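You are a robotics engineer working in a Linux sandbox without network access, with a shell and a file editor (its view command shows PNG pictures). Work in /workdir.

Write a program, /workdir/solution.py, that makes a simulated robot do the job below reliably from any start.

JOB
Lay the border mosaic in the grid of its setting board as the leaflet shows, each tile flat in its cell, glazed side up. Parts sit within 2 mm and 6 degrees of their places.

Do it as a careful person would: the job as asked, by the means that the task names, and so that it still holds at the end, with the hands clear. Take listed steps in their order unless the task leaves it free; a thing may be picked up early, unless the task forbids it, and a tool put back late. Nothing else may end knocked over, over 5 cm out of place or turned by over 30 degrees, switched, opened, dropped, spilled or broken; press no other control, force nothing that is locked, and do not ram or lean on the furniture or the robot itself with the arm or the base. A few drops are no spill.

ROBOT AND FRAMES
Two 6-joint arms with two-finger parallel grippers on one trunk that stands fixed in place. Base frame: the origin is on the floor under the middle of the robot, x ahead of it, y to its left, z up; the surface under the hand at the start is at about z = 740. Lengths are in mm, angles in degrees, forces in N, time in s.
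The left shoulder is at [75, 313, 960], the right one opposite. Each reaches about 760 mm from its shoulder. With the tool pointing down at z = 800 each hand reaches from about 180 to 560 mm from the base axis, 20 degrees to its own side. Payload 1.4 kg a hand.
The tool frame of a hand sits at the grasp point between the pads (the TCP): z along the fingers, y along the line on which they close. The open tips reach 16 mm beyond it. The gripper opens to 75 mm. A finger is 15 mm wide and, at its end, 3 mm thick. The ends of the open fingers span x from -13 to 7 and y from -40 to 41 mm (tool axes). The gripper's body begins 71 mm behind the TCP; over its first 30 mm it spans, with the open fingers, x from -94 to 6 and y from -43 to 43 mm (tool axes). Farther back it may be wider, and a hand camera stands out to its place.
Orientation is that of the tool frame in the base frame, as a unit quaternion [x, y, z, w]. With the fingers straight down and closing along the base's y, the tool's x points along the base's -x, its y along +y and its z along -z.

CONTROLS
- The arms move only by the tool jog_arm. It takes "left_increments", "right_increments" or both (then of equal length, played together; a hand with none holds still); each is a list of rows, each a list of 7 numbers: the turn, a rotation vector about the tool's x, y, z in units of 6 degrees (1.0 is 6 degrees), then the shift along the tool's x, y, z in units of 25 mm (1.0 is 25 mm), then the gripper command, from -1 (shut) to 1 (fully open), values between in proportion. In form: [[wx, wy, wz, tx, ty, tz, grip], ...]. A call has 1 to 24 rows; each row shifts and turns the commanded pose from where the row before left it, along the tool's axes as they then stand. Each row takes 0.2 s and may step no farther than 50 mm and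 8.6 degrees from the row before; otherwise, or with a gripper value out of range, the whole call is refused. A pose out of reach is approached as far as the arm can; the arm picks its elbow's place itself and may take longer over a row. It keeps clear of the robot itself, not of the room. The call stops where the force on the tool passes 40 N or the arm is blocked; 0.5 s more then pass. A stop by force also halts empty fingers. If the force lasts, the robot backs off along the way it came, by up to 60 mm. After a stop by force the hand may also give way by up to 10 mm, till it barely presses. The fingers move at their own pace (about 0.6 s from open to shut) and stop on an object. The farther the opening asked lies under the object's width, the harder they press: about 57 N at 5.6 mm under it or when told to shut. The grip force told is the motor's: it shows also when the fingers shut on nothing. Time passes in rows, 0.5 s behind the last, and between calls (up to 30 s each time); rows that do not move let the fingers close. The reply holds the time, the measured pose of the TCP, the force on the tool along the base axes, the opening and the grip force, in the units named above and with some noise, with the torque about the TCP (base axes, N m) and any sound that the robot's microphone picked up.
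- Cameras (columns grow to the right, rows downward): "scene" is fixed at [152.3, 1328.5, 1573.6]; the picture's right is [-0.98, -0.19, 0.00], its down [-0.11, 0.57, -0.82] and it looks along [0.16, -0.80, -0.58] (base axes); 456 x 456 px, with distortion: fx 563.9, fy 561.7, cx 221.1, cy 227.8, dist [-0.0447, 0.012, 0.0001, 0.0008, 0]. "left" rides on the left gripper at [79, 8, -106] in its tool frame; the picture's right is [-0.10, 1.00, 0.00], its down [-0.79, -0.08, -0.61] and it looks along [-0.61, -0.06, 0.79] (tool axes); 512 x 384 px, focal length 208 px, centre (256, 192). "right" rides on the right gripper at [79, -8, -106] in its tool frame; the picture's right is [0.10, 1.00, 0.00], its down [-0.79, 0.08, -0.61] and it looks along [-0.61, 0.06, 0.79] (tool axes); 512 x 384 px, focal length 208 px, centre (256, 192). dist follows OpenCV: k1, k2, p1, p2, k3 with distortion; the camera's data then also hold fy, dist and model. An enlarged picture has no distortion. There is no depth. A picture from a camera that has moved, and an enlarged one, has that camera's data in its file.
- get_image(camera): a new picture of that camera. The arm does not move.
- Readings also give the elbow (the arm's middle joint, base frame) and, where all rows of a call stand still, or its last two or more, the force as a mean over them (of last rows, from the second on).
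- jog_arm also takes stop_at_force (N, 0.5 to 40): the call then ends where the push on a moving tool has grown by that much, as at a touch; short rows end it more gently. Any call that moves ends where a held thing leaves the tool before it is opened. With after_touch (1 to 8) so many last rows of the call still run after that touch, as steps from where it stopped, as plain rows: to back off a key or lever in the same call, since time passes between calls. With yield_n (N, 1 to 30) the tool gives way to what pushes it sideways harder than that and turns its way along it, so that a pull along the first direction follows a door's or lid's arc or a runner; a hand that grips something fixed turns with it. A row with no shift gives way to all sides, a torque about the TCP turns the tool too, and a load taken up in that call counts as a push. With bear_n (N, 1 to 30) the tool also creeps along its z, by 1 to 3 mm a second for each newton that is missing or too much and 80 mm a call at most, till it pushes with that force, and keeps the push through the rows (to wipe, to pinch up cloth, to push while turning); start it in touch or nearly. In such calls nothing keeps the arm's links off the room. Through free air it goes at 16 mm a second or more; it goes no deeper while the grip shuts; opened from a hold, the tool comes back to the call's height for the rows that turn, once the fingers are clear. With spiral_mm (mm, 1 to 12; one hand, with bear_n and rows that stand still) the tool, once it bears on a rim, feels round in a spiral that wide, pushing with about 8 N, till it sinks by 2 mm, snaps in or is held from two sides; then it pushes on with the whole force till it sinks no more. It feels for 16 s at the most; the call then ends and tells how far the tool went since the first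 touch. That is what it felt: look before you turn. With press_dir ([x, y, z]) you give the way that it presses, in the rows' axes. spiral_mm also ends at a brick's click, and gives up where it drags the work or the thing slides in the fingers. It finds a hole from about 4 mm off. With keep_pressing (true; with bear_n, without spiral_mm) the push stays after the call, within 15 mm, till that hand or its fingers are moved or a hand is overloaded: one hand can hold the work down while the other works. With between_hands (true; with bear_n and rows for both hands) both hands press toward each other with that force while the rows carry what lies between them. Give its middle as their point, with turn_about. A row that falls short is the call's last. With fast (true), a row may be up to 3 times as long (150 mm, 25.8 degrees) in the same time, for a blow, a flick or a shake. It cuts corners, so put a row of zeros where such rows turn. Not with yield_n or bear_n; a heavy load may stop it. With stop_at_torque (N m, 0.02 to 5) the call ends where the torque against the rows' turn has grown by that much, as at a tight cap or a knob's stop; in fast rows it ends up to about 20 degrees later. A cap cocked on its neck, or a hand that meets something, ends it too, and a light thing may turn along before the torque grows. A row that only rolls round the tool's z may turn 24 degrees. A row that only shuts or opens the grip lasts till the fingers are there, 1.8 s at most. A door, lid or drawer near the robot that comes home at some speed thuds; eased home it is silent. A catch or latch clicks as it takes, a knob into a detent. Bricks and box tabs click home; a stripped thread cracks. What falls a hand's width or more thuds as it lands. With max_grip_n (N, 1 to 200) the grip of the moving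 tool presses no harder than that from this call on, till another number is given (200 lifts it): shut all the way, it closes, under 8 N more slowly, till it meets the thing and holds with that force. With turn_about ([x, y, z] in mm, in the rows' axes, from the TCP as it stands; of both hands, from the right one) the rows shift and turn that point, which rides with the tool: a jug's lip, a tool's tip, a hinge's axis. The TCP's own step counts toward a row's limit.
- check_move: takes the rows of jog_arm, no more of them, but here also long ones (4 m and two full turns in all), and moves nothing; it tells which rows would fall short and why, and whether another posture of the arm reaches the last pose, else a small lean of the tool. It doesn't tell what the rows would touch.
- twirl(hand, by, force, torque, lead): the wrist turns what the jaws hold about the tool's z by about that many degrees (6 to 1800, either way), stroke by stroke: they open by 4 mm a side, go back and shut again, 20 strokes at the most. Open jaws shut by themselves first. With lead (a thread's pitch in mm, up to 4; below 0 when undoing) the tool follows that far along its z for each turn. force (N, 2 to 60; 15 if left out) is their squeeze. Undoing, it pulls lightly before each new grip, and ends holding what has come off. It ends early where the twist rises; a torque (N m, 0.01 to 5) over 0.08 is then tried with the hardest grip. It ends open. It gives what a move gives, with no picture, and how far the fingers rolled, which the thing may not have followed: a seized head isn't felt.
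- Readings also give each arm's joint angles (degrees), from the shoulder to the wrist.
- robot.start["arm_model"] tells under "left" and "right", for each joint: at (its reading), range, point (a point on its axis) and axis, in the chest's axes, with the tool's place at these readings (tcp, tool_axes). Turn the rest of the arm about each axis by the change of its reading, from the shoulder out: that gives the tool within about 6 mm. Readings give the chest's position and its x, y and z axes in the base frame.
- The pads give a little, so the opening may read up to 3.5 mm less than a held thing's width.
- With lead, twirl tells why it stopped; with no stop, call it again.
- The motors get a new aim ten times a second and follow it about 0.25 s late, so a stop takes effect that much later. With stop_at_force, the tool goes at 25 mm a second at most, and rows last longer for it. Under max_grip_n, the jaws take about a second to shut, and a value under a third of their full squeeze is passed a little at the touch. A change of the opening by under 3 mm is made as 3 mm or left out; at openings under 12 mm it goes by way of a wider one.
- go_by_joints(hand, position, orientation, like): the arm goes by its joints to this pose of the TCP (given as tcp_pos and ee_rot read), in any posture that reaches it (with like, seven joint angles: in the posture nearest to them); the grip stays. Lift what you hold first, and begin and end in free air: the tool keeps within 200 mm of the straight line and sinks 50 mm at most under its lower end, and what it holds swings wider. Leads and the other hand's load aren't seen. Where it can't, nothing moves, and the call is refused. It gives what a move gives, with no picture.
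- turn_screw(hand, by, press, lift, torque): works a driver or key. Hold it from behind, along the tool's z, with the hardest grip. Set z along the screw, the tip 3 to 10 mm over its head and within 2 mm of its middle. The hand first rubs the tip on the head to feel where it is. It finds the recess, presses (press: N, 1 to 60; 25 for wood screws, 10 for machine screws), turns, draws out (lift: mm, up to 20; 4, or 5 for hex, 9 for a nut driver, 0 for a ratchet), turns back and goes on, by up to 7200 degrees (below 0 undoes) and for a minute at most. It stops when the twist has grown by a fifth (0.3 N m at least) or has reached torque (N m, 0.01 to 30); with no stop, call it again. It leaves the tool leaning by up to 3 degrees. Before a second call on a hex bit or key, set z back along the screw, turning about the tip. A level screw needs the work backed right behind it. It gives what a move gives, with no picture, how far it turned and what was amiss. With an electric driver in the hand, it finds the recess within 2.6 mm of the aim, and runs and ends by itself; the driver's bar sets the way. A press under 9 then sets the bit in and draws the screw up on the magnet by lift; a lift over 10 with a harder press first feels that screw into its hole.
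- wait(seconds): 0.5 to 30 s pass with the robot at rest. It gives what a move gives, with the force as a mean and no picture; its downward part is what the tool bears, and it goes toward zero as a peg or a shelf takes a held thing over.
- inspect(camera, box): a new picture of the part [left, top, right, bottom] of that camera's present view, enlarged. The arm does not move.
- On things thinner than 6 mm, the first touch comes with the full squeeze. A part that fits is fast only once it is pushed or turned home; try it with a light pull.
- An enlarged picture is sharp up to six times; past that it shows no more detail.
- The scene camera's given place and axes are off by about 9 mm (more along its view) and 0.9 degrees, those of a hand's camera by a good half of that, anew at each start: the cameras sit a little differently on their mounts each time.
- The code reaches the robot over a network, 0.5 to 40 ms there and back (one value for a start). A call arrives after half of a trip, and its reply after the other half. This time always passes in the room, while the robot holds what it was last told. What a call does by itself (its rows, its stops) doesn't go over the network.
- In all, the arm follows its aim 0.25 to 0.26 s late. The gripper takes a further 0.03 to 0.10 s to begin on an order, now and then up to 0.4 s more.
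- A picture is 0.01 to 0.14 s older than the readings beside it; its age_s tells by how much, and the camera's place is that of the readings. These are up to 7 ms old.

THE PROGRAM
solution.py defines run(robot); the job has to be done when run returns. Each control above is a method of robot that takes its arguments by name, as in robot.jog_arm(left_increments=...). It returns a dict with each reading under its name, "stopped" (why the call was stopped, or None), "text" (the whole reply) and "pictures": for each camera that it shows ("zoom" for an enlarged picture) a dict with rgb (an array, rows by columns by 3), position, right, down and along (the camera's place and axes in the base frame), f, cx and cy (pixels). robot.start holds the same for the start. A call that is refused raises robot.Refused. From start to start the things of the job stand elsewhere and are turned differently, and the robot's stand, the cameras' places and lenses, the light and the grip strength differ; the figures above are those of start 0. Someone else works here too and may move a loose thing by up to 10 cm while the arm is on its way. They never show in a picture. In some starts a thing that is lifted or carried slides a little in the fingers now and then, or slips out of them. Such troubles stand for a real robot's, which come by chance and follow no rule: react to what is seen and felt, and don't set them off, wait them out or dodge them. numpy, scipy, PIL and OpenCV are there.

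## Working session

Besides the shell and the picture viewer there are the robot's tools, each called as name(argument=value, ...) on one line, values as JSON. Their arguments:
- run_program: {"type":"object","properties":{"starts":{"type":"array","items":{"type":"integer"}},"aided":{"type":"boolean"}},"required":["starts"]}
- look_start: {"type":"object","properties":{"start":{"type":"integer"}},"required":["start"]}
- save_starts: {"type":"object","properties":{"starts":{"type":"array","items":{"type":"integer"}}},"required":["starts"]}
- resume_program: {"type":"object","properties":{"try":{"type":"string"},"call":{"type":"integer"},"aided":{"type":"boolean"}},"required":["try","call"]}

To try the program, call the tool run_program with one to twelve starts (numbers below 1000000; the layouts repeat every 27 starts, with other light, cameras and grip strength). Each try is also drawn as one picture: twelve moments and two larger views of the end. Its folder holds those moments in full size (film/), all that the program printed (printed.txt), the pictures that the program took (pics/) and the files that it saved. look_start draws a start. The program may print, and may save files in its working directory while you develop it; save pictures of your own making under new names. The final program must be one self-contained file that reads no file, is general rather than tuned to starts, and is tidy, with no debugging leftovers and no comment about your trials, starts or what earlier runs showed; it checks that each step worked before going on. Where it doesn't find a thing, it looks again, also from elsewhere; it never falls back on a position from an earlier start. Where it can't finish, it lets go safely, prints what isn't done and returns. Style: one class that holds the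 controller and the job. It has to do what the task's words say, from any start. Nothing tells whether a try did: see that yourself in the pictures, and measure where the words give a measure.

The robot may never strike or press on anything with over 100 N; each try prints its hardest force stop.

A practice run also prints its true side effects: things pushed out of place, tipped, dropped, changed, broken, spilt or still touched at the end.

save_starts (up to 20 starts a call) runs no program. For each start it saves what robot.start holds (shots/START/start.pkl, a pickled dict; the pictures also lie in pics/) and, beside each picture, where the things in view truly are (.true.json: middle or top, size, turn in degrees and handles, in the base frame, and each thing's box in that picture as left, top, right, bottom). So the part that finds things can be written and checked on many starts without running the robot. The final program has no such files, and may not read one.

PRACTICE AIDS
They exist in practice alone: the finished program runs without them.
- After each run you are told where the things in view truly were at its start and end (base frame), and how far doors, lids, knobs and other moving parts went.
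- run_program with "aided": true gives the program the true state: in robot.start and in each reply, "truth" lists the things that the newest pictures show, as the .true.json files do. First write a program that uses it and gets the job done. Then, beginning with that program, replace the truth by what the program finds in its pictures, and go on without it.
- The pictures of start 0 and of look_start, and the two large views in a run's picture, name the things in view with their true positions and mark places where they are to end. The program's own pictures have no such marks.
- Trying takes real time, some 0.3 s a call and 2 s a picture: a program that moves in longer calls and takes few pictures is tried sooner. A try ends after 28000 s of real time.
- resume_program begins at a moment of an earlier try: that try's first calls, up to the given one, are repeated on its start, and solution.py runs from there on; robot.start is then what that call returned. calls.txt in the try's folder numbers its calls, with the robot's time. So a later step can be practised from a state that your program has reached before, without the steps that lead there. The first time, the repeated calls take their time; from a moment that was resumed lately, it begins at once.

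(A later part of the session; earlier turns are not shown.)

```bash
cd /workdir && sed -n 1,420p src/b_vision.py
```

```text
# ------------------------------------------------------------------------------------ fitting

def hidden_by(kind, tile, eye, points):
    """Which points lie behind or in a tile, seen from the point eye."""
    local = inv(tile)
    eye, rays = apply(local, eye), apply(local, points) - apply(local, eye)
    sides = outward(kind.outline)
    normals = np.r_[at_height(sides, 0), [[0, 0, 1], [0, 0, -1]]]
    limits = np.r_[(sides * kind.outline).sum(1), kind.height, 0]
    speed = rays @ normals.T + 1e-12
    when = (limits - normals @ eye) / speed
    enter, leave = np.where(speed < 0, when, 0).max(1), np.where(speed > 0, when, 1).min(1)
    return enter < np.minimum(leave, 1)


def across(view, seen, points, directions):
    """For points on lines of a thing: pixels, the lines' directions and normals, pixels per mm."""
    local = apply(seen, points)
    pixels = project(view, local)
    along = unit(project(view, apply(seen, points + 0.1 * directions)) - pixels)
    return pixels, along, along[:, ::-1] * [-1, 1], view.f / np.maximum(local[:, 2], 1)


def pixel_jacobian(view, seen, points, normals):
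    """How far the points' pixels go along the normals as the thing moves in its own frame."""
    local = apply(seen, points)
    pull = np.c_[normals, -(normals * local[:, :2]).sum(1) / local[:, 2]] * view.f / local[:, 2:] @ seen[:3, :3]
    return np.c_[pull, np.radians(np.cross(points, pull))]


def adjust(view, seen, points, normals, targets, noise, prior, spread):
    """Moves a thing's pose in the camera till its points lie on the lines found; also gives the misses in pixels."""
    stiffness = np.diag(1 / np.square(spread))
    for _ in range(4):
        miss = targets - (project(view, apply(seen, points)) * normals).sum(1)
        jacobian = pixel_jacobian(view, seen, points, normals)
        weight = 1 / noise ** 2 / (1 + (miss / noise) ** 2) ** 2
        pull = jacobian.T @ (miss * weight) + stiffness @ to_vector(inv(seen) @ prior)
        seen = seen @ from_vector(np.linalg.solve(jacobian.T @ (jacobian * weight[:, None]) + stiffness, pull))
    return seen, miss


def orange(view):
    return (view.rgb[..., 0] - view.rgb[..., 1]) / (view.rgb[..., 0] + 25) > 0.15


def rib_middles(profile, offsets):
    """In profiles across ribs: the offsets of their middles, and which profiles show one."""
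    redness = profile[0] - profile[1]
    floor = np.percentile(redness, 15, axis=1, keepdims=True)
    peak = redness.max(1, keepdims=True) - floor
    mass = np.clip((redness - floor) / (peak + 1e-3) - 0.25, 0, 0.4)
    return (mass * offsets).sum(1) / (mass.sum(1) + 1e-9), (peak[:, 0] > 15) & (mass[:, 0] + mass[:, -1] == 0)


def brinks(profile, offsets):
    """In profiles out of the faces of tiles: the offsets at which they darken most, and which profiles do so."""
    fall = -gaussian_filter1d(profile[1] + profile[2], 1.0, axis=1, order=1, mode="nearest")
    mass = np.maximum(fall - 0.7 * fall.max(1, keepdims=True), 0)
    mass *= abs(np.arange(fall.shape[1]) - fall.argmax(1)[:, None]) < 4
    return (mass * offsets).sum(1) / (mass.sum(1) + 1e-9), (fall.max(1) > 3) & (mass[:, 0] + mass[:, -1] == 0)


def fit_board(view, seen, spread, reaches, visible=slice(None), pivot=(0, 0, 0), rims=np.zeros((2, 0, 3))):
    """Refines the board's pose in the camera on its ribs and the rims of laid tiles, searching ever less far."""
    points, directions = RIB_POINTS[visible], RIB_DIRECTIONS[visible]
    sight = inv(seen)[:3, 3] - points
    steepness = sight[:, 2] / (abs(np.cross(directions, sight)[:, 2]) + 1e-6)
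    middle = np.maximum(RIB_HEIGHT / 2 - (RIB_WIDTH - RIB_CREST) / 4 * steepness, RIB_HEIGHT / 4)
    points, directions = np.r_[np.c_[points[:, :2], middle], rims[0]] - pivot, np.r_[directions, rims[1]]
    is_rib = np.arange(len(points)) < len(middle)
    prior = seen = seen @ shift(*pivot)
    for reach in reaches:
        pixels, along, normals, scale = across(view, seen, points, directions)
        offsets = np.linspace(-1, 1, 41) * ((reach + 1.0 + is_rib) * scale + 1.5)[:, None]
        line = pixels[:, None] + offsets[..., None] * normals[:, None]
        profile = [sum(sample(view.rgb[..., c], line + (k * scale[:, None] * along)[:, None])
                       for k in (-0.7, 0, 0.7)) / 3 for c in range(3)]
        places, good = np.where(is_rib, rib_middles(profile, offsets), brinks(profile, offsets))
        shown = in_picture(view, pixels, 6)
        good = shown & (good > 0)
        if good.sum() < 8:
            return None
        targets, noise = (pixels * normals).sum(1) + places, (0.25 * reach + 0.15 * ~is_rib) * scale + 0.1
        seen, miss = adjust(view, seen, points[good], normals[good], targets[good], noise[good], prior, spread)
    matched = (abs(miss) < 0.25 * scale[good] + 0.15).sum()
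    return Record(pose=seen @ shift(*-np.array(pivot)), matched=matched, share=matched / shown.sum())


def search_ribs(view, seen, reach):
    """The board's pose in the camera, from a guess that may be off by reach."""
    distance = cv2.distanceTransform((~orange(view)).astype(np.uint8), cv2.DIST_L2, 3)
    steps = np.arange(-reach, reach + 1, 2.0)
    moves = at_height(np.array(list(product(steps, steps))), 0)
    guesses = []
    for angle, z in product((-4, -2, 0, 2, 4), (-reach / 2, 0, reach / 2)):
        turned = seen @ turn("z", angle) @ shift(z=z)
        local = apply(turned, RIB_POINTS[::4] + moves[:, None])
        pixels = project(view, local)
        near = np.maximum(1 - sample(distance, pixels) * local[..., 2] / view.f / 3, 0)
        scores = (near * in_picture(view, pixels, 0)).sum(1)
        guesses.append((scores.max(), turned @ shift(*moves[scores.argmax()])))
    guesses.sort(key=lambda guess: -guess[0])
    fits = [fit_board(view, guess, [10, 10, 10, 3, 3, 3], (4, 4, 3, 3, 2, 1.5, 1, 1)) for _, guess in guesses[:3]]
    return max(filter(None, fits), key=lambda fit: fit.matched, default=None)


def grid_pixels(view):
    """The pixels of the largest orange thing in a picture."""
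    mask = orange(view)
    count, labels = cv2.connectedComponents(cv2.dilate(mask.astype(np.uint8), np.ones((5, 5))))
    rows, columns = np.nonzero(mask & (labels == np.bincount(labels[mask], minlength=count).argmax()))
    return np.c_[columns, rows] + 0.5


def find_grid(view, eye, z):
    """The board's pose in a camera that sees all four corners of the grid."""
    pixels = grid_pixels(view)
    if len(pixels) < 200:
        return None
    points = backproject(view, eye, pixels, z)[:, :2]
    _, size, angle = cv2.minAreaRect(points.astype(np.float32))
    lens = np.array([[view.f, 0, view.centre[0]], [0, view.f, view.centre[1]], [0, 0, 1]])
    fits = []
    for flip in (0, 180):
        local = points @ turn("z", angle + flip + 90 * (size[1] > size[0]))[:2, :2]
        corners = pixels[(local @ rectangle(2, 2).T).argmax(0)]
        model = at_height(rectangle(*GRID), RIB_HEIGHT / 2)
        _, rotation, position = cv2.solvePnP(model, corners, lens, None, flags=cv2.SOLVEPNP_SQPNP)
        fits.append(search_ribs(view, pose(cv2.Rodrigues(rotation)[0], position), 6))
    best = max(filter(None, fits), key=lambda fit: fit.matched, default=None)
    return best if best and best.matched > 0.7 * len(RIB_POINTS) else None


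def finger_apex(view, near, radius):
    """The pixel of the end of the dark finger that reaches up to within radius of the pixel near."""
    brightness = cv2.GaussianBlur(view.rgb.max(2), (0, 0), 0.8)
    height, width = brightness.shape
    left, right = np.clip([near[0] - radius, near[0] + radius], 0, width).astype(int)
    top, bottom = np.clip([near[1] - radius, near[1] + 2 * radius], 0, height).astype(int)
    patch = brightness[top:bottom, left:right]
    limit = (np.percentile(patch[-10:], 5) + np.median(patch[:len(patch) // 3])) / 2
    count, labels = cv2.connectedComponents((patch < limit).astype(np.uint8))
    finger = labels == 1 + np.bincount(labels[-1], minlength=count + 1)[1:].argmax()
    rows, columns = np.nonzero(finger)
    if len(rows) < 100 or rows.min() == 0:
        return None
    end = rows < rows.min() + 0.008 * view.f
    return np.array([left + columns[end].mean(), top + rows[end].mean()]) + 0.5


def tile_edges(kind, view, seen):
    """Middles, directions and half lengths of short pieces of the edges that a camera sees of a tile."""
    eye, rings, edges = inv(seen)[:3, 3], kind.rings, []
    rise = np.diff(rings, axis=0)
    facing = (unit(np.cross(np.roll(rings[1:], -1, 1) - rings[1:], rise)) * unit(eye - rings[1:])).sum(2)
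    for i, j in zip(range(4), (1, 2, 3, 0)):
        pixels, _, normals, _ = across(view, seen, rings[:, [i, j]].mean(1), unit(rings[:, j] - rings[:, i]))
        faces = np.r_[(rings[0, 0] - eye) @ rise[0, 0], facing[:, i], (eye - rings[-1, 0]) @ rise[0, 0]] > 0
        places = []
        for ring, place, shown in zip(rings, pixels @ normals[0], faces[:-1] | faces[1:]):
            if shown and all(abs(place - other) > 2.5 for other in places):
                places.append(place)
                edges.append((ring[i], ring[j]))
        if max(facing[0, i], facing[0, j]) > 0.1:
            edges.append((rings[0, j], rings[2, j]))
        if kind is LOZENGE:
            edges.append(tuple(at_height(kind.outline[[i, j]] * INLAY, kind.height)))
    return short_pieces(edges)


def short_pieces(edges):
    pieces = []
    for a, b in edges:
        count = int(np.ceil(norm(b - a) / 5))
        half = (norm(b - a) - 1) / count / 2
        pieces += [(*(a + unit(b - a) * (0.5 + (2 * k + 1) * half)), *unit(b - a), half) for k in range(count)]
    pieces = np.reshape(pieces, (-1, 7))
    return pieces[:, :3], pieces[:, 3:6], pieces[:, 6]


def edge_candidates(view, seen, points, directions, halves, reach):
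    """The strongest steps in colour across each piece of an edge: offsets in pixels and strengths."""
    _, _, normals, scale = across(view, seen, points, directions)
    spread = np.linspace(-0.85, 0.85, 7)[:, None, None] * halves[:, None] * directions
    offsets = np.arange(-1, 1, 0.5 / (reach * scale.max() + 3)) * (reach * scale.max() + 3)
    line = project(view, apply(seen, points + spread))[:, :, None] + offsets[:, None] * normals[:, None]
    profile = np.stack([sample(view.rgb[..., c], line).mean(0) for c in range(3)], -1)
    step = 2 * gaussian_filter1d(profile, 1.6, axis=1, order=1, mode="nearest")
    step = np.sqrt((step ** 2).mean(-1) + 4 * step.var(-1))
    before, middle, after = step[:, :-2], step[:, 1:-1], step[:, 2:]
    peaks = np.where((middle > before) & (middle >= after), middle, 0)
    places = offsets[1:-1] + 0.25 * (before - after) / np.minimum(before - 2 * middle + after, -1e-6)
    halo = peaks < 0.3 * maximum_filter1d(peaks, 15, axis=1)
    peaks = np.where(halo, 0, peaks)
    best = np.argsort(-peaks, axis=1)[:, :8]
    peaks = np.take_along_axis(peaks, best, 1)
    return np.take_along_axis(places, best, 1), peaks ** 2 / (peaks ** 2 + 9)


def edge_evidence(view, kind, tile, spread, neighbours, floor):
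    """For the edges of a tile in one view: how they move with its pose, and the steps in colour near them."""
    seen = inv(view.eye) @ tile
    points, directions, halves = tile_edges(kind, view, seen)
    pixels, places = project(view, apply(seen, points)), apply(tile, points)
    usable = in_picture(view, pixels, 8) & (sample(view.blocked, pixels) == 0) & (places[:, 2] > floor)
    for other, place in neighbours:
        usable &= ~hidden_by(other, place, view.eye[:3, 3], places)
    if not usable.any():
        return None
    points, directions, halves = points[usable], directions[usable], halves[usable]
    _, _, normals, scale = across(view, seen, points, directions)
    jacobian = pixel_jacobian(view, seen, points, normals)
    reach = 0.6 + 2.2 * (norm(jacobian @ spread.T, axis=1) / scale).max()
    return jacobian, scale, *edge_candidates(view, seen, points, directions, halves, reach)


def likely_errors(tile, frame, sizes):
    """Shifts along and turns about the axes of a frame, as rows in the tile's own frame."""
    return np.diag(sizes) @ np.kron(np.eye(2), frame[:3, :3].T @ tile[:3, :3])


def errors_in_view(view, tile, aside, depth, tilt):
    """How a tile's pose may be off when it stems from matching its outline in this view."""
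    ray = apply(inv(tile), view.eye[:3, 3])
    return np.r_[np.diag([aside, aside, 0.3, tilt, tilt, 2.5]), [[*(depth * ray / ray[2]), 0, 0, 0]]]


def fit_tile(views, kind, prior, spread, neighbours=(), floor=-np.inf):
    """A tile's pose from its edges above the floor in some views; the rows of spread are the prior's errors."""
    tile, random, stiffness = prior, np.random.default_rng(0), inv(spread.T @ spread)
    for share, starts in ((1.0, 200), (0.4, 60), (0.1, 10), (0.0, 1)):
        evidence = list(filter(None, (edge_evidence(view, kind, tile, share * spread, neighbours, floor)
                                      for view in views)))
        if sum(len(part[0]) for part in evidence) < 8:
            return Record(pose=prior, score=0)
        jacobian, scale, places, strength = map(np.concatenate, zip(*evidence))
        home = to_vector(inv(tile) @ prior)
        trials = random.normal(size=(starts, len(spread))) @ spread * share * np.linspace(0, 1.2, starts)[:, None]
        for blur in np.geomspace(0.14 + 0.5 * share, 0.12, 8):
            noise = np.hypot(blur * scale, 0.3)
            miss = places - (trials @ jacobian.T)[..., None]
            match = strength * np.exp(-0.5 * (miss / noise[:, None]) ** 2)
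            weight = match / (match.sum(2, keepdims=True) + 0.25) / noise[:, None] ** 2
            system = np.einsum("sn,ni,nj->sij", weight.sum(2), jacobian, jacobian, optimize=True) + stiffness
            pull = (weight * miss).sum(2) @ jacobian + (home - trials) @ stiffness
            trials = trials + np.linalg.solve(system, pull[..., None])[..., 0]
        support = match.max(2).sum(1)
        best = (support - 0.5 * ((trials - home) @ stiffness * (trials - home)).sum(1)).argmax()
        tile = tile @ from_vector(trials[best])
    return Record(pose=tile, score=support[best] / len(scale))


# ------------------------------------------------------------------------------------ colours

# For each surface, against the table round it: log(G/R), log(G/B), and the range of log(G).
SURFACES = {"table": (0, 0, -0.45, 0.4), "board": (-0.09, -0.10, -0.45, 0.05), "rib": (-0.6, 0.35, -1.0, 0.0),
            "white": (-0.08, -0.11, 0.15, 0.9), "yellow": (-0.18, 0.15, -0.1, 0.6), "blue": (0.07, -0.29, -0.3, 0.4),
            "grey": (-0.03, -0.145, -0.4, 0.1), "black": (-0.07, -0.13, -3.0, -0.55)}


def log_colours(rgb, blur):
    red, green, blue = np.log(cv2.GaussianBlur(rgb, (0, 0), blur) + 4).transpose(2, 0, 1)
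    return np.dstack([green - red, green - blue, green])


def table_colour(rgb, blocked):
    """The table's colour in a camera: a set step greener than the grey of the fingers."""
    colours = log_colours(rgb, 1.5)
    guess = np.median(colours[blocked > 0], axis=0) + [0.09, 0.10, 0]
    for _ in range(3):
        alike = (norm(colours[..., :2] - guess[:2], axis=2) < 0.04) & (blocked == 0)
        guess = np.median(colours[alike], axis=0) if alike.sum() > 2000 else guess
    return guess


def local_level(view, brightness, ground):
    """The brightness of the ground round each pixel."""
    usual = np.median(brightness[ground]) if ground.any() else 0
    lit = np.dstack([ground * (brightness - usual), ground]).astype(np.float32)
    small = cv2.resize(lit, None, fx=0.125, fy=0.125, interpolation=cv2.INTER_AREA)
    light, weight = cv2.resize(cv2.GaussianBlur(small, (0, 0), view.f / 80), ground.shape[::-1]).transpose(2, 0, 1)
    return usual + light / (weight + 0.01)


def classify(view, board, taken):
    """A mask for each kind of surface, in the light that the table or the board shows where no tile has taken it."""
    colours = log_colours(view.rgb, 0.7 * np.sqrt(view.f / 208)) - view.arm.table_colour.astype(np.float32)
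    misfits = [(colours[..., 0] - a) ** 2 + (colours[..., 1] - b) ** 2 for a, b, _, _ in SURFACES.values()]
    brightness, shown = colours[..., 2], view.blocked == 0
    on_table = local_level(view, brightness, (misfits[0] < 0.04 ** 2) & shown & ~board)
    ground = bare = board & shown & ~taken
    if bare.any():
        ground = bare & (misfits[1] < 0.05 ** 2) & (abs(brightness - np.median(brightness[bare])) < 0.15)
    for _ in range(3 if bare.any() else 1):
        light = brightness - np.where(board & ground.any(), local_level(view, brightness, ground) + 0.12, on_table)
        nearest = np.argmin([misfit + ((light - np.clip(light, *surface[2:])) / 3) ** 2
                             for misfit, surface in zip(misfits, SURFACES.values())], axis=0)
        masks = {name: (nearest == i) & shown for i, name in enumerate(SURFACES)}
        ground = masks["board"] & bare
    return masks


def silhouette(view, points):
    """The pixels that the hull of some points covers."""
    mask = np.zeros(view.rgb.shape[:2], np.uint8)
    local = apply(inv(view.eye), points)
    if (local[:, 2] > 10).sum() > 2:
        cv2.fillConvexPoly(mask, cv2.convexHull(np.int32(project(view, local[local[:, 2] > 10]))), 1)
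    return mask > 0


def cover(view, kind, tile, margin):
    """The pixels that a tile with a margin covers."""
    return silhouette(view, apply(tile, prism(inset(kind.outline, -margin), 0, kind.height)))


def colour_share(view, masks, kind, tile):
    """How much of what a picture shows of a tile's upper face has the colour that it should have."""
    top = kind.rings[-1] if kind.stripe is None else kind.rings.reshape(-1, 3)
    face = silhouette(view, apply(tile, top)) & (view.blocked == 0)
    return masks[kind.colour][face].mean() if face.any() else 1


def stripe_merit(view, masks, kind, tile):
    """How far the unglazed stripe that a tile on its side has to show speaks for or against it."""
    if kind.stripe is None:
        return 0
    return 0.2 * sample(masks["yellow"].astype(float), project(view, apply(inv(view.eye) @ tile, kind.stripe))).mean() - 0.12


def from_above(view, image, origin, size, step):
    """An image as seen from straight above, on a raster that starts at the frame origin."""
    lens = np.array([[view.f, 0, view.centre[0] - 0.5], [0, view.f, view.centre[1] - 0.5], [0, 0, 1]])
    warp = lens @ (inv(view.eye) @ origin)[:3, [0, 1, 3]] * [step, step, 1]
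    flat = cv2.warpPerspective(image.astype(np.float32), warp, size, flags=cv2.INTER_LINEAR | cv2.WARP_INVERSE_MAP)
    return flat * (warp[2, 0] * np.arange(size[0]) + warp[2, 1] * np.arange(size[1])[:, None] + warp[2, 2] > 0)


def match_tile(view, evidence, colour, kind, near, reach):
    """The flat pose within reach of the point near in which a tile best fits the evidence.

    That is 1 where a pixel shows a thing, -1 where it shows the ground, and 0 where it tells nothing.
    """
    step = 1.5
    half = int((kind.radius + 18) / step)
    middle = half + int(reach / step)
    origin, size = shift(*near) @ shift(-middle * step, -middle * step, kind.height), (2 * middle + 1,) * 2
    evidence, colour = (from_above(view, image, origin, size, step) for image in (evidence, colour))
    eye = view.eye[:3, 3] - near

    def stamp(points):
        image = np.zeros((2 * half + 1,) * 2, np.uint8)
        hull = cv2.convexHull(np.int32((points / step + half) * 16))
        return cv2.fillConvexPoly(image, hull, 1, shift=4).astype(np.float32)

    best = Record(score=-2)
    for angle in np.arange(0, 360 / len(kind.turns), 150 / kind.radius):
        body = apply(turn("z", angle), kind.rings[1:] if kind.stripe is None else kind.rings).reshape(-1, 3)
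        whole = stamp((eye + (body - eye) * (kind.height - eye[2]) / (body[:, 2:] - eye[2]))[:, :2])
        top = inset(kind.outline, 1.5 + (kind is PENCIL)) @ turn("z", -angle)[:2, :2]
        face = stamp(top) if kind.stripe is None else cv2.erode(whole, np.ones((3, 3)))
        ring = cv2.dilate(whole, np.ones((7, 7))) - whole
        scores = cv2.matchTemplate(evidence, face / face.sum() - ring / ring.sum(), cv2.TM_CCORR) / 2
        row, column = np.unravel_index(scores.argmax(), scores.shape)
        if scores.max() > best.score:
            place = apply(origin, [(column + half) * step, (row + half) * step, -kind.height])
            share = (colour[row:row + 2 * half + 1, column:column + 2 * half + 1] * face).sum() / face.sum()
            best = Record(kind=kind, score=scores.max(), pose=shift(*place) @ turn("z", angle), colour=share)
    return best


def overlap(first, second):
    """The area that two tiles share, seen from above."""
    outlines = [apply(tile.pose, tile.kind.foot)[:, :2].astype(np.float32) for tile in (first, second)]
    return cv2.intersectConvexConvex(*outlines)[0]


def find_tiles(view, masks, ignored, z):
    """The tiles that lie flat on the table at height z and show nearly whole in a picture."""
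    things = ~masks["table"] & (view.blocked == 0) & ~ignored
    evidence = things.astype(np.float32) - masks["table"]
    count, labels = cv2.connectedComponents(things.astype(np.uint8))
    found = []
    for label in np.flatnonzero(np.bincount(labels.ravel(), minlength=count)[1:] > 20) + 1:
        rows, columns = np.nonzero(labels == label)
        points = backproject(view, view.eye, np.c_[columns, rows] + 0.5, z + 8)
        middle = np.r_[points[:, :2].mean(0), z]
        distance, extent = norm(middle - view.eye[:3, 3]), norm(points - middle, axis=1).max()
        if distance > 1.9 * (view.eye[2, 3] - z) or not 15 < extent < 150:
            continue
        for kind in KINDS:
            if extent > 0.6 * kind.radius and masks[kind.colour][rows, columns].mean() > 0.1:
                tile = match_tile(view, evidence, masks[kind.colour], kind, middle, max(extent - kind.radius, 0) + 12)
                shown = share_in_view(view, tile)
                tile.range = distance * (1 if shown == 1 else 2)
                if tile.score > 0.72 and tile.colour > 0.25 and shown > 0.7:
                    found.append(tile)
    kept = []
    for tile in sorted(found, key=lambda tile: -tile.score - 0.3 * tile.colour):
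        if all(overlap(tile, other) < 100 for other in kept):
            kept.append(tile)
    return kept


def share_in_view(view, tile):
    """How much of the rim of a tile a picture shows."""
    rim = at_height(round_about(inset(tile.kind.outline, -4), 4), 6)
    pixels = project(view, apply(inv(view.eye) @ tile.pose, rim))
    return (in_picture(view, pixels, 1) & (sample(view.blocked, pixels) == 0)).mean()
```

```bash
cd /workdir && cat src/c_arm.py && sed -n 1,330p src/d_ctrl.py
```

```text
# ------------------------------------------------------------------------------------ the arm

DOWN = pose(np.diag([-1.0, 1.0, -1.0]))
FINGER_REACH, FULL_OPENING = 16.0, 75.0

# The plate under the shoulders, which overhangs the table.
TRUNK_FROM, TRUNK_TO = np.array([0, -430, 805]), np.array([165, 430, 862])
TRUNK_POINTS = np.array(list(product(*(np.linspace(*span) for span in zip(TRUNK_FROM, TRUNK_TO, (9, 44, 2))))))

# How far an arm's readings are off, as a rule and beyond that: its joints, its camera's mount, the trunk's tilt.
USUAL_ERRORS = np.array([0, 0.8, 0, 0, 0, 0] + [0, 0, 0, 0, 0, 0] + [0, -1.0])
ERROR_SIZES = np.array([1, 1, 1, 3, 3, 3] + [4, 4, 4, 0.4, 0.4, 0.4] + [0.4, 0.5])


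def read_pose(reply, side):
    return pose(Rotation.from_quat(reply[side + "_ee_rot"]).as_matrix(), reply[side + "_tcp_pos"])


def camera_pose(picture):
    axes = np.array([picture["right"], picture["down"], picture["along"]]).T
    return pose(Rotation.from_matrix(axes).as_matrix(), picture["position"])


def make_arm(start, side):
    """An arm with its links, as complex numbers (radius, height) at pitch zero, and its state.

    Its joints here are: bearing, shoulder, elbow, wrist pitch, wrist yaw and roll.
    """
    model, used = start["arm_model"][side], [0, 1, 3, 4, 5, 6]
    at, limits = np.array(model["at"])[used], np.array(model["range"])[used]
    points = np.array(model["point"])[used] + start["chest position"]
    axes = np.array(model["axis"])[used]
    tool = pose(Rotation.from_matrix(np.transpose(model["tool_axes"])).as_matrix(),
                np.add(model["tcp"], start["chest position"]))
    wrist = points[4] + axes[4] * ((points[5] - points[4]) @ axes[4])
    chain = apply(turn("z", -at[0] * axes[0, 2]), np.array([*points[1:4], wrist]) - points[0]) @ [1, 0, 1j]
    limits[0], limits[4] = np.sort(limits[0] * axes[0, 2]), limits[4] - 90
    read = read_pose(start, side)
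    return Record(side=side, base=points[0], shoulder=chain[0], limits=limits, wrist=apply(inv(tool), wrist),
                  links=np.diff(chain) * np.exp(1j * np.radians(np.cumsum(at[1:4]))),
                  mount=inv(read) @ camera_pose(start["pictures"][side]), errors=USUAL_ERRORS,
                  read=read, opening=FULL_OPENING, width=start[side + "_width"], load=None, swaying=False,
                  finger_marks=[])


def forward(arm, joints):
    pitch = np.cumsum(joints[1:4])
    wrist = arm.shoulder + (arm.links * np.exp(-1j * np.radians(pitch))).sum()
    return (shift(*arm.base) @ turn("z", joints[0]) @ shift(wrist.real, 0, wrist.imag) @ turn("y", pitch[2] - 180)
            @ turn("x", joints[4]) @ turn("z", joints[5]) @ DOWN @ shift(*-arm.wrist))


def inverse(arm, tool):
    """The joints for a pose of the tool; the elbow is straight where the pose is too far."""
    offset = apply(tool, arm.wrist) - arm.base
    bearing = heading(offset)
    r = turn("z", -bearing) @ tool @ DOWN
    pitch = 180 + np.degrees(np.arctan2(r[0, 2], r[2, 2]))
    yaw, roll = np.degrees([np.arcsin(np.clip(-r[1, 2], -1, 1)), np.arctan2(r[1, 0], r[1, 1])])
    upper, fore, hand = arm.links
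    span = norm(offset[:2]) + 1j * offset[2] - arm.shoulder - hand * np.exp(-1j * np.radians(pitch))
    bend = np.arccos(np.clip((abs(span) ** 2 - abs(upper) ** 2 - abs(fore) ** 2) / (2 * abs(upper * fore)), -1, 1))
    elbow = bend + np.angle(fore / upper)
    shoulder, elbow = np.degrees([np.angle((upper + fore * np.exp(-1j * elbow)) / span), elbow])
    return np.array([bearing, shoulder, elbow, pitch - shoulder - elbow, yaw, roll])


def trunk_tilt(arm):
    return shift(*arm.base) @ from_vector([0, 0, 0, *arm.errors[12:], 0]) @ shift(*-arm.base)


def true_tool(arm, read=None):
    """Where the tool truly is when the motors read this pose."""
    return trunk_tilt(arm) @ forward(arm, inverse(arm, arm.read if read is None else read) + arm.errors[:6])


def true_mount(arm):
    return arm.mount @ from_vector(arm.errors[6:12])


def motor_joints(arm, tool):
    return inverse(arm, inv(trunk_tilt(arm)) @ tool) - arm.errors[:6]


def joint_room(arm, tool):
    """How far the joint nearest to its limit is from it; the arm is never quite stretched."""
    joints = motor_joints(arm, tool)
    return min((joints - arm.limits[:, 0]).min(), (arm.limits[:, 1] - joints).min(), joints[2] - 30)


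def within_limits(arm, read):
    """The pose at the same place, turned as far as it takes to keep the wrist's joints off their limits."""
    for _ in range(4):
        joints = inverse(arm, read)
        wrist = np.clip(joints, arm.limits[:, 0] + 1.5, arm.limits[:, 1] - 1.5)[3:]
        if (wrist == joints[3:]).all():
            break
        read = pose(forward(arm, np.r_[joints[:3], wrist])[:3, :3], read[:3, 3])
    return read


def steps_through(arm, goals, stride, swing):
    """Steps in the tool's frame that take it through these poses, on arcs round the arm's foot."""
    def polar(tool):
        offset = tool[:3, 3] - arm.base
        return np.array([norm(offset[:2]), heading(offset), offset[2]])

    steps, start = [], arm.read
    for goal in goals:
        goal = within_limits(arm, forward(arm, motor_joints(arm, goal)))
        joints, places = [inverse(arm, start), inverse(arm, goal)], [polar(start), polar(goal)]
        count, excess = 0, 2
        while excess > 1 and count < 200:
            count = max(count + 1, int(count * excess))
            path = [pose(forward(arm, q)[:3, :3], arm.base + apply(turn("z", bearing), [r, 0, z]))
                    for q, (r, bearing, z) in zip(np.linspace(*joints, count + 1), np.linspace(*places, count + 1))]
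            path[1:-1] = [within_limits(arm, read) for read in path[1:-1]]
            leg = [inv(a) @ b for a, b in zip(path, path[1:])]
            excess = max(max(norm(v[:3]) / stride, norm(v[3:]) / swing) for v in map(to_vector, leg))
        steps += leg
        start = goal
    return steps


def rows_for(arm, steps):
    """Steps of the tool as the robot's controls take them."""
    grip = float(np.clip(2 * arm.opening / FULL_OPENING - 1, -1, 1))
    return {arm.side + "_increments": [[*(v[3:] / 6).tolist(), *(v[:3] / 25).tolist(), grip]
                                       for v in map(to_vector, steps)]}


def hand_pose(tip, yaw, lean=0):
    """The tool with the middle of its fingertips at tip, leaning the way its camera looks."""
    return shift(*tip) @ turn("z", yaw) @ turn("y", -lean) @ DOWN @ shift(z=-FINGER_REACH)


def tip_of(tool):
    return apply(tool, [0, 0, FINGER_REACH])


# A finger in slices: z, x from and to, and its thickness, in the tool's frame.
FINGER = np.array([[16, -6, 5, 3], [13, -9.5, 6, 3.5], [-4, -26, 6.5, 7.5], [-30, -50, 7, 19], [-55, -75, 7, 35]])


def finger_corners(opening, side):
    return np.array([[(x, side * (opening / 2 + y), z) for x, y in ((a, 0), (b, 0), (b, thick), (a, thick))]
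                     for z, a, b, thick in FINGER])


def gripper_mask(view, margin):
    """The pixels that the hand's own gripper covers."""
    body = np.array(list(product((-94, 12), (-60, 60), (-53, -85))))
    fingers = [finger_corners(view.width, side) for side in (-1, 1)]
    mask = np.zeros(view.rgb.shape[:2], np.uint8)
    for part in [body] + [finger[i:i + 2].reshape(-1, 3) for finger in fingers for i in range(len(FINGER) - 1)]:
        grown = (part[:, None] + margin * np.r_[np.eye(3), -np.eye(3)]).reshape(-1, 3)
        cv2.fillConvexPoly(mask, cv2.convexHull(np.int32(project(view, apply(inv(true_mount(view.arm)), grown)))), 1)
    return mask


def gripper_points(opening):
    """Points all over the fingers, the gripper's body, the wrist, the camera and its line of sight."""
    heights = np.array([16, 13, 10, 7, 4, 0, -6, -14, -30, -55])
    slices = np.array([np.interp(-heights, -FINGER[:, 0], column) for column in FINGER.T]).T
    fingers = [(x, side * (opening / 2 + y), z) for z, a, b, thick in slices
               for x, side, y in product(np.linspace(a, b, 5), (-1, 1), (0, thick))]
    return np.array([*fingers, *product((-94, -44, 6), (-45, 0, 45), (-71, -101)),
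                     *product((-125, 0), (-45, 45), (-150, -260)), *product((65, 105), (-25, 25), (-95, -135)),
                     *np.linspace((66, 0, -86), (26, 0, -25), 4)])


def make_grasps(kind):
    """The ways to hold a tile between two parallel sides, the best ones first."""
    grasps = []
    for i, normal in enumerate(outward(kind.outline)):
        near, far = (np.roll(kind.outline, -k, 0)[:2] for k in (i, i + 2))
        depths, along = kind.rings[..., :2] @ normal, normal[::-1] * [1, -1]
        width = np.ptp(depths)
        if min((abs(depths - end) < 0.1).sum() for end in (depths.min(), depths.max())) < 4 or width > 65:
            continue
        middle = np.median(np.r_[near, far] @ along) * along + (depths.max() - width / 2) * normal
        slides = (0, 20, -20, 40, -40) if kind.upright is PENCIL else (0,)
        if abs(middle @ along) > 1:
            slides = np.sign(middle @ along) * np.array([0, 3, 6])
        opening = min(width + 16, FULL_OPENING)
        hand = dict(width=width, opening=opening, opened=np.r_[gripper_points(opening), gripper_points(width + 4)],
                    loosened=np.r_[gripper_points(width + 6), gripper_points(width - 1)])
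        heights = (3.5, 6.5 if kind is kind.upright else kind.height - 5.5)
        for height, lean, slide in product(heights, (0, 10, -10, 20, -20, 30, -30, 40, -40), slides):
            if slide and height > 4 and kind.upright is not PENCIL:
                continue
            tool = hand_pose([*middle + slide * along, 0], heading(along), lean) @ shift(1.5 - lean / 10)
            tool = shift(z=height - apply(tool, finger_corners(width, 1)[0])[:, 2].min()) @ tool
            cost = height + abs(lean) / 5 + abs(slide) / 10
            grasps.append(Record(pose=tool, lean=lean, height=height, cost=cost, **hand))
    return sorted(grasps, key=lambda grasp: grasp.cost)


GRASPS = {shape.name: make_grasps(shape) for kind in KINDS for shape in kind.shapes}


def outside(outline, frame, points):
    """How far points lie outside an outline that is given in a frame, seen from above."""
    sides = outward(outline)
    return (apply(inv(level(frame, 0)), points)[..., :2] @ sides.T - (sides * outline).sum(1)).max(-1)


def overhang(kind, tile):
    """How far a tile, whose pose is given in its cell's frame, is beyond its place at the worst side."""
    moved = apply(tile, kind.rings[0])[:, :2] - kind.outline
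    sides = outward(kind.outline)
    return max((moved * sides).sum(1).max(), (np.roll(moved, -1, 0) * sides).sum(1).max())


# ------------------------------------------------------------------------------------ the job

TABLE_Z = 740.0
MAP_SIZE, MAP_STEP = 300, 5.0
GRIP_FORCE, RUB_FORCE = 30, 4


class Trouble(Exception):
    """A step didn't work out."""


class MosaicSetter:
    """Drives both arms, keeps track of the board and the tiles, and lays the mosaic."""

    def __init__(self, robot):
        self.robot = robot
        self.arms = [make_arm(robot.start, side) for side in ("left", "right")]
        self.layer = self.board = None
        self.hands, self.board_views = [], []
        self.cells = make_cells()
        self.tiles, self.lost, self.failed_picks = [], [], []
        self.bare = np.zeros((MAP_SIZE, MAP_SIZE), bool)
        self.relief = np.zeros((MAP_SIZE, MAP_SIZE))
        self.map, self.surveys, self.checked = None, 0, {}

    # -------------------------------------------------------------------------------- moving

    def take_readings(self, arm, reply):
        arm.read, arm.width = read_pose(reply, arm.side), reply[arm.side + "_width"]
        if arm.load and arm.width < arm.load.grasp.width - 6:
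            kind, arm.load = arm.load.kind, None
            self.lost.append((kind.upright, tip_of(true_tool(arm))))
            raise Trouble(f"a {kind.name} slipped out of the fingers")

    def rest(self, arm):
        """Waits till the arm has stopped swaying."""
        for _ in range(6):
            if not arm.swaying:
                return
            before = arm.read
            self.take_readings(arm, self.robot.wait(seconds=0.5))
            arm.swaying = norm(to_vector(inv(before) @ arm.read) * [1, 1, 1, 3, 3, 3]) > 0.7

    def jog(self, arm, steps, **options):
        """Plays steps that are given in the tool's frame, and tells whether the arm could follow them."""
        for first in range(0, len(steps), 24):
            reply = self.robot.jog_arm(**rows_for(arm, steps[first:first + 24]), **options)
            arm.swaying = True
            self.take_readings(arm, reply)
            if reply["stopped"]:
                self.take_readings(arm, self.robot.wait(seconds=1.5))
                raise Trouble(f"the {arm.side} hand was stopped: {reply['stopped']}")
            if "short by" in reply["text"]:
                return False
        return True

    def move(self, arm, *goals, stride=45, **options):
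        return self.jog(arm, steps_through(arm, goals, stride, 8.4), **options)

    def settle(self, arm, goal, tolerance=0.5, tries=4):
        """Nudges the tool on until the fingertips are where they should be."""
        for _ in range(tries):
            error = to_vector(inv(true_tool(arm)) @ goal)
            if norm(tip_of(goal) - tip_of(true_tool(arm))) < tolerance and norm(error[3:]) < 0.7:
                return True
            self.move(arm, true_tool(arm) @ from_vector(0.75 * error))
        return False

    def set_opening(self, arm, opening, **options):
        arm.opening = opening
        self.jog(arm, [np.eye(4)], **options)

    def route(self, arm, goal):
        """Poses that lead the tool to a goal over board and tiles, and turn it only where there is room."""
        def raised(tool):
            swing = (180 - slope(tool)) / 2 if arm.load else 0
            return shift(z=max(self.carry_z + swing - tip_of(tool)[2], 0)) @ tool

        def in_the_clear(tool):
            offset = tool[:2, 3] - arm.base[:2]
            x, y = arm.base[:2] + unit(offset) * np.clip(norm(offset), 280, 430)
            return pose(tool[:3, :3], [max(x, 290) if abs(y) < 540 else x, y, tool[2, 3]])

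        start = true_tool(arm)
        way = [start, raised(start), in_the_clear(raised(start)), in_the_clear(raised(goal)), raised(goal), goal]
        step = to_vector(inv(way[1]) @ way[4])
        if norm(step[:3]) < 80 and norm(step[3:]) < 30:
            del way[2:4]
        return [b for a, b in zip(way, way[1:]) if b is goal or abs(b - a).max() > 0.01]

    def travel(self, arm, goal, tolerance=8):
        for _ in range(2):
            followed = self.move(arm, *self.route(arm, goal), stride=30 if arm.load else 45)
            if followed or norm(to_vector(inv(true_tool(arm)) @ goal)) < tolerance:
                return
        raise Trouble(f"the {arm.side} arm fell short of its goal")

    def park(self, arm):
        self.travel(arm, self.station(arm, 40, 290, 930))

    def turn_to(self, arm):
        """Gets the other arm out of this arm's way."""
        for other in self.arms:
            if other is not arm and norm(other.read[:3, 3] - self.station(other, 40, 290, 930)[:3, 3]) > 60:
                self.park(other)

    @property
    def table_z(self):
        return TABLE_Z if self.board is None else self.board[2, 3] - BOARD_THICKNESS

    @property
    def carry_z(self):
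        return self.table_z + BOARD_THICKNESS + 32

    def station(self, arm, bearing, radius, z, lean=0):
        """A pose that faces away from the arm's foot; bearings count towards the arm's own side."""
        bearing *= np.sign(arm.base[1])
        return hand_pose([*apply(turn("z", bearing), [radius, 0, 0])[:2] + arm.base[:2], z], bearing, lean)

    # -------------------------------------------------------------------------------- looking

    def snap(self, arm, points=None):
        """A picture from the hand's camera, enlarged round some points in the room if these are given."""
        self.rest(arm)
        if points is None:
            picture = self.robot.get_image(camera=arm.side)["pictures"][arm.side]
        else:
            lens = self.robot.start["pictures"][arm.side]
            size = np.array(lens["rgb"].shape[1::-1])
            whole = Record(f=lens["f"], centre=np.array([lens["cx"], lens["cy"]]))
            pixels = np.clip(project(whole, apply(inv(true_tool(arm) @ true_mount(arm)), points)), 0, size)
            half = size / 2 * np.clip((np.ptp(pixels, axis=0) / size).max(), 1 / 6, 0.9)
            middle = np.clip((pixels.min(0) + pixels.max(0)) / 2, half, size - half)
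            box = np.r_[middle - half, middle + half].round().tolist()
            picture = self.robot.inspect(camera=arm.side, box=box)["pictures"]["zoom"]
        view = Record(arm=arm, rgb=picture["rgb"].astype(np.float32), f=picture["f"], width=arm.width,
                      centre=np.array([picture["cx"], picture["cy"]]), read=camera_pose(picture) @ inv(arm.mount))
        view.eye = true_tool(arm, view.read) @ true_mount(arm)
        view.blocked = gripper_mask(view, 2 if points is None else 0.5) | silhouette(view, TRUNK_POINTS)
        return view

    def close_up(self, arm, kind, tile, margin):
        """An enlarged picture of a tile with a margin, without what reaches far behind the fingers."""
        self.rest(arm)
        points = apply(inv(true_tool(arm)) @ tile, prism(inset(kind.outline, -margin), 0, kind.height))
        return self.snap(arm, apply(true_tool(arm), np.maximum(points, [-25 - margin, -np.inf, -np.inf])))

    def calibrate(self):
        """Fits the board's pose and the errors of joints and cameras to all views of the board."""
        def misses(x):
            self.board = shift(*x[:3]) @ turn("z", x[3])
            left, right = x[4:].reshape(2, -1)
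            parts = [[(x[2] - TABLE_Z - BOARD_THICKNESS) / 4], (left - right)[12:] / 0.3]
            for arm, errors in zip(self.arms, (left, right)):
                arm.errors = errors
                parts.append((errors - USUAL_ERRORS) / ERROR_SIZES)
                for point, ray in arm.finger_marks:
                    local = apply(inv(true_mount(arm)), point)
                    parts.append((local[:2] - ray * local[2]) / 0.1)
            for view, seen in self.board_views:
                tool = self.board @ inv(seen) @ inv(true_mount(view.arm))
                parts.append(to_vector(inv(true_tool(view.arm, view.read)) @ tool) / [1, 1, 0.6, 0.2, 0.2, 0.2])
            return np.concatenate(parts)

        guess = np.r_[self.board[:3, 3], heading(self.board[:, 0]), self.arms[0].errors, self.arms[1].errors]
        misses(least_squares(misses, guess, max_nfev=8).x)

    def learn_from(self, view, reach):
        """Calibrates with a whole picture if it shows enough of the grid, and tells whether it does."""
        fit = search_ribs(view, inv(view.eye) @ self.board, reach)
        if not fit or fit.matched < 200 or fit.share < 0.6:
            return False
        self.board_views.append((view, fit.pose))
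        self.calibrate()
        view.eye = true_tool(view.arm, view.read) @ true_mount(view.arm)
        return True

    def find_board(self):
        """Looks round with each hand until one of them has seen the whole grid."""
        for bearings, arm in product([(-15, 35), (-55, 85)], self.arms):
            self.turn_to(arm)
            for bearing in bearings:
                self.travel(arm, self.station(arm, bearing, 300, 940, 5))
                if self.close_in_on_board(self.snap(arm)):
                    return
        raise Trouble("the setting board wasn't found")

    def close_in_on_board(self, view):
        z = TABLE_Z + BOARD_THICKNESS
        for lean in (0, 0, -15, -30, -40, 15):
            points = backproject(view, view.eye, grid_pixels(view), z)[:, :2]
            if len(points) < 150:
                return False
            middle, size, angle = cv2.minAreaRect(points.astype(np.float32))
            arm = min(self.arms, key=lambda arm: norm(arm.base[:2] - middle))
            bearing, distance = heading(middle - arm.base[:2]), norm(middle - arm.base[:2])
            yaw = bearing + (angle + 90 * (size[0] > size[1]) - bearing + 90) % 180 - 90
            goal = hand_pose([*middle, z], yaw, lean + max(distance - 350, 0) / 4) @ shift(15, 0, -165)
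            if joint_room(arm, goal) < 0 or not self.clear_of_trunk(arm, goal):
                continue
            self.turn_to(arm)
            self.travel(arm, goal)
            view = self.snap(arm)
            fit = find_grid(view, view.eye, z)
            if fit:
                self.layer = arm
                self.board = level(view.eye @ fit.pose, z)
                self.board_views.append((view, fit.pose))
                self.calibrate()
                return True
        return False

    def measure_fingers(self, arm, earlier):
        """Finds the open fingertips in the hand's camera; two pictures have to agree on them."""
        view = self.snap(arm, apply(true_tool(arm), [[0, -52, 10], [0, 52, 10]]))
        points = [np.array([5.3, side * (arm.width / 2 + 1.6), 14.7]) for side in (-1, 1)]
        pixels = [finger_apex(view, project(view, apply(inv(arm.mount), point)), 0.1 * view.f) for point in points]
        if all(pixel is not None for pixel in pixels):
            rays = (np.array(pixels) - view.centre) / view.f
            for other in earlier:
                if abs(rays - other).max() < 0.002:
                    arm.finger_marks = list(zip(points, (rays + other) / 2))
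            earlier.append(rays)

    def learn_arm(self, arm, count):
        """Looks at the board in several postures, to learn how far the arm's readings are off."""
        self.turn_to(arm)
        arm.opening = FULL_OPENING
        offset = self.board[:2, 3] - arm.base[:2]
        fingers, taken = [], 0
        for yaw, lean, aside, height in [(0, 15, 0, 110), (35, 5, 0, 90), (80, 0, -40, 60), (60, 25, 40, 80),
                                         (0, 0, 60, 50), (-40, 25, -50, 80), (-80, 0, 30, 60), (0, 0, -60, 50),
                                         (-20, 30, 0, 120), (20, 30, 0, 70)]:
            if taken >= count and arm.finger_marks:
                break
            for back in range(0, 400, 20):
                tip = self.board[:3, 3] + apply(turn("z", heading(offset)), [-back, aside, height + back / 5])
                facing = heading(offset) + yaw * max(1 - back / 400, 0)
                goal = hand_pose(tip + apply(turn("z", facing), [35 - lean, 0, 0]), facing, lean)
                if joint_room(arm, goal) > 8 and norm(tip_of(goal)[:2] - arm.base[:2]) < 480:
                    break
            if not self.can_look_from(arm, goal):
                continue
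            self.travel(arm, goal)
            if not arm.finger_marks:
                self.measure_fingers(arm, fingers)
            view = self.snap(arm)
            taken += self.learn_from(view, 10 if taken > 1 else 30)
        if taken > 1 and arm.finger_marks:
            arm.table_colour = table_colour(view.rgb, gripper_mask(view, 0))
            self.hands.append(arm)

    # -------------------------------------------------------------------------------- the table

    def map_cells(self, points):
        return tuple(np.clip(apply(inv(self.map), points)[:, 1::-1] / MAP_STEP + 0.5, 0, MAP_SIZE - 1).astype(int).T)

    def board_pixels(self, view, margin, bottom=-BOARD_THICKNESS):
        return silhouette(view, apply(self.board, prism(round_about(inset(rectangle(*BOARD), -margin), 12), bottom, 0)))

    def known_tiles(self, but=None):
        """The kinds and poses in the room of all laid and loose tiles but one."""
        laid = [(cell.kind, self.board @ cell.tile) for cell in self.cells if cell.tile is not None and cell is not but]
        return laid + [(tile.kind, tile.pose) for tile in self.tiles if tile is not but]

    def surfaces(self, view):
        taken = [cover(view, kind, place, 2) for kind, place in self.known_tiles()]
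        return classify(view, self.board_pixels(view, 0, 0), np.any(taken, axis=0))

    def forget(self, tile):
        self.tiles = [other for other in self.tiles if other is not tile]

    def lose(self, tile):
        """Notes that a tile has to be searched for round the place where it was."""
        self.forget(tile)
        self.lost.append((tile.kind.upright, tile.pose[:3, 3]))

    def observe(self, view):
        """Updates the loose tiles and the map of the table from a whole picture.

        A tile's range is the distance from which it was seen; a stray, measured from close by, has none.
        """
        masks = self.surfaces(view)
        found = find_tiles(view, masks, self.board_pixels(view, 4), self.table_z)
        self.tiles = [tile for tile in self.tiles if share_in_view(view, tile) < 1
                      or norm(tile.pose[:3, 3] - view.eye[:3, 3]) > min(1.1 * tile.range, 400)]
        earlier, known = self.tiles[:], masks["table"].copy()
        for new in found:
            known |= cover(view, new.kind, new.pose, 6)
            rivals = [tile for tile in earlier if overlap(tile, new) > 100
                      or tile.kind is new.kind and norm(tile.pose[:2, 3] - new.pose[:2, 3]) < 25]
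            if all(tile.range > 1.05 * new.range for tile in rivals):
                for rival in rivals:
                    self.forget(rival)
                self.tiles.append(new)
        self.bare |= from_above(view, known, self.map, self.bare.shape, MAP_STEP) > 0.9
        self.raise_relief()
        note("observe", view=view, found=[(t.kind.name, t.pose, t.score, t.colour) for t in found])  # debug

    def raise_relief(self):
        """Whatever hides the table behind the board is taken for a steep slope, as the leaflet is."""
        bare = cv2.morphologyEx(self.bare.astype(np.uint8), cv2.MORPH_CLOSE, np.ones((13, 13)))
        first = MAP_SIZE // 2 + int((BOARD[1] / 2 + 15) / MAP_STEP)
        columns = np.arange(first, MAP_SIZE)
        last_bare = np.maximum.accumulate(np.where(bare[:, first:], columns, 0), axis=1)
        self.relief[:, first:] = np.where(last_bare > 0, (columns - last_bare) * MAP_STEP * 1.8, 0)
        self.relief = cv2.dilate(self.relief, np.ones((7, 3)))

    def survey(self, enough):
        """Looks over the table with both hands until enough() holds; each survey looks from other places."""
        offset = (0, -20, 10, -10)[self.surveys % 4]
        near, far = (300 + 2 * offset, 940, 0), (430, 930, 22)
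        self.surveys += 1
        for arm in sorted(self.hands, key=lambda arm: norm(arm.read[:2, 3] - self.board[:2, 3])):
            for bearing, ring in [(-45, near), (-45, far), (-5, far), (-5, near), (35, near), (35, far),
                                  (75, far), (75, near), (115, near), (115, far)]:
                goal = self.station(arm, bearing + offset, *ring)
                if enough():
                    return
                if norm(apply(goal, [0, 0, 220])[:2] - self.board[:2, 3]) < 680 and self.clear_of_trunk(arm, goal):
                    self.turn_to(arm)
                    arm.opening = FULL_OPENING
                    self.travel(arm, goal)
                    view = self.snap(arm)
                    if self.surveys == 1:
                        self.learn_from(view, 14)
                    self.observe(view)

    def floor(self, points, margin, but=None):
```

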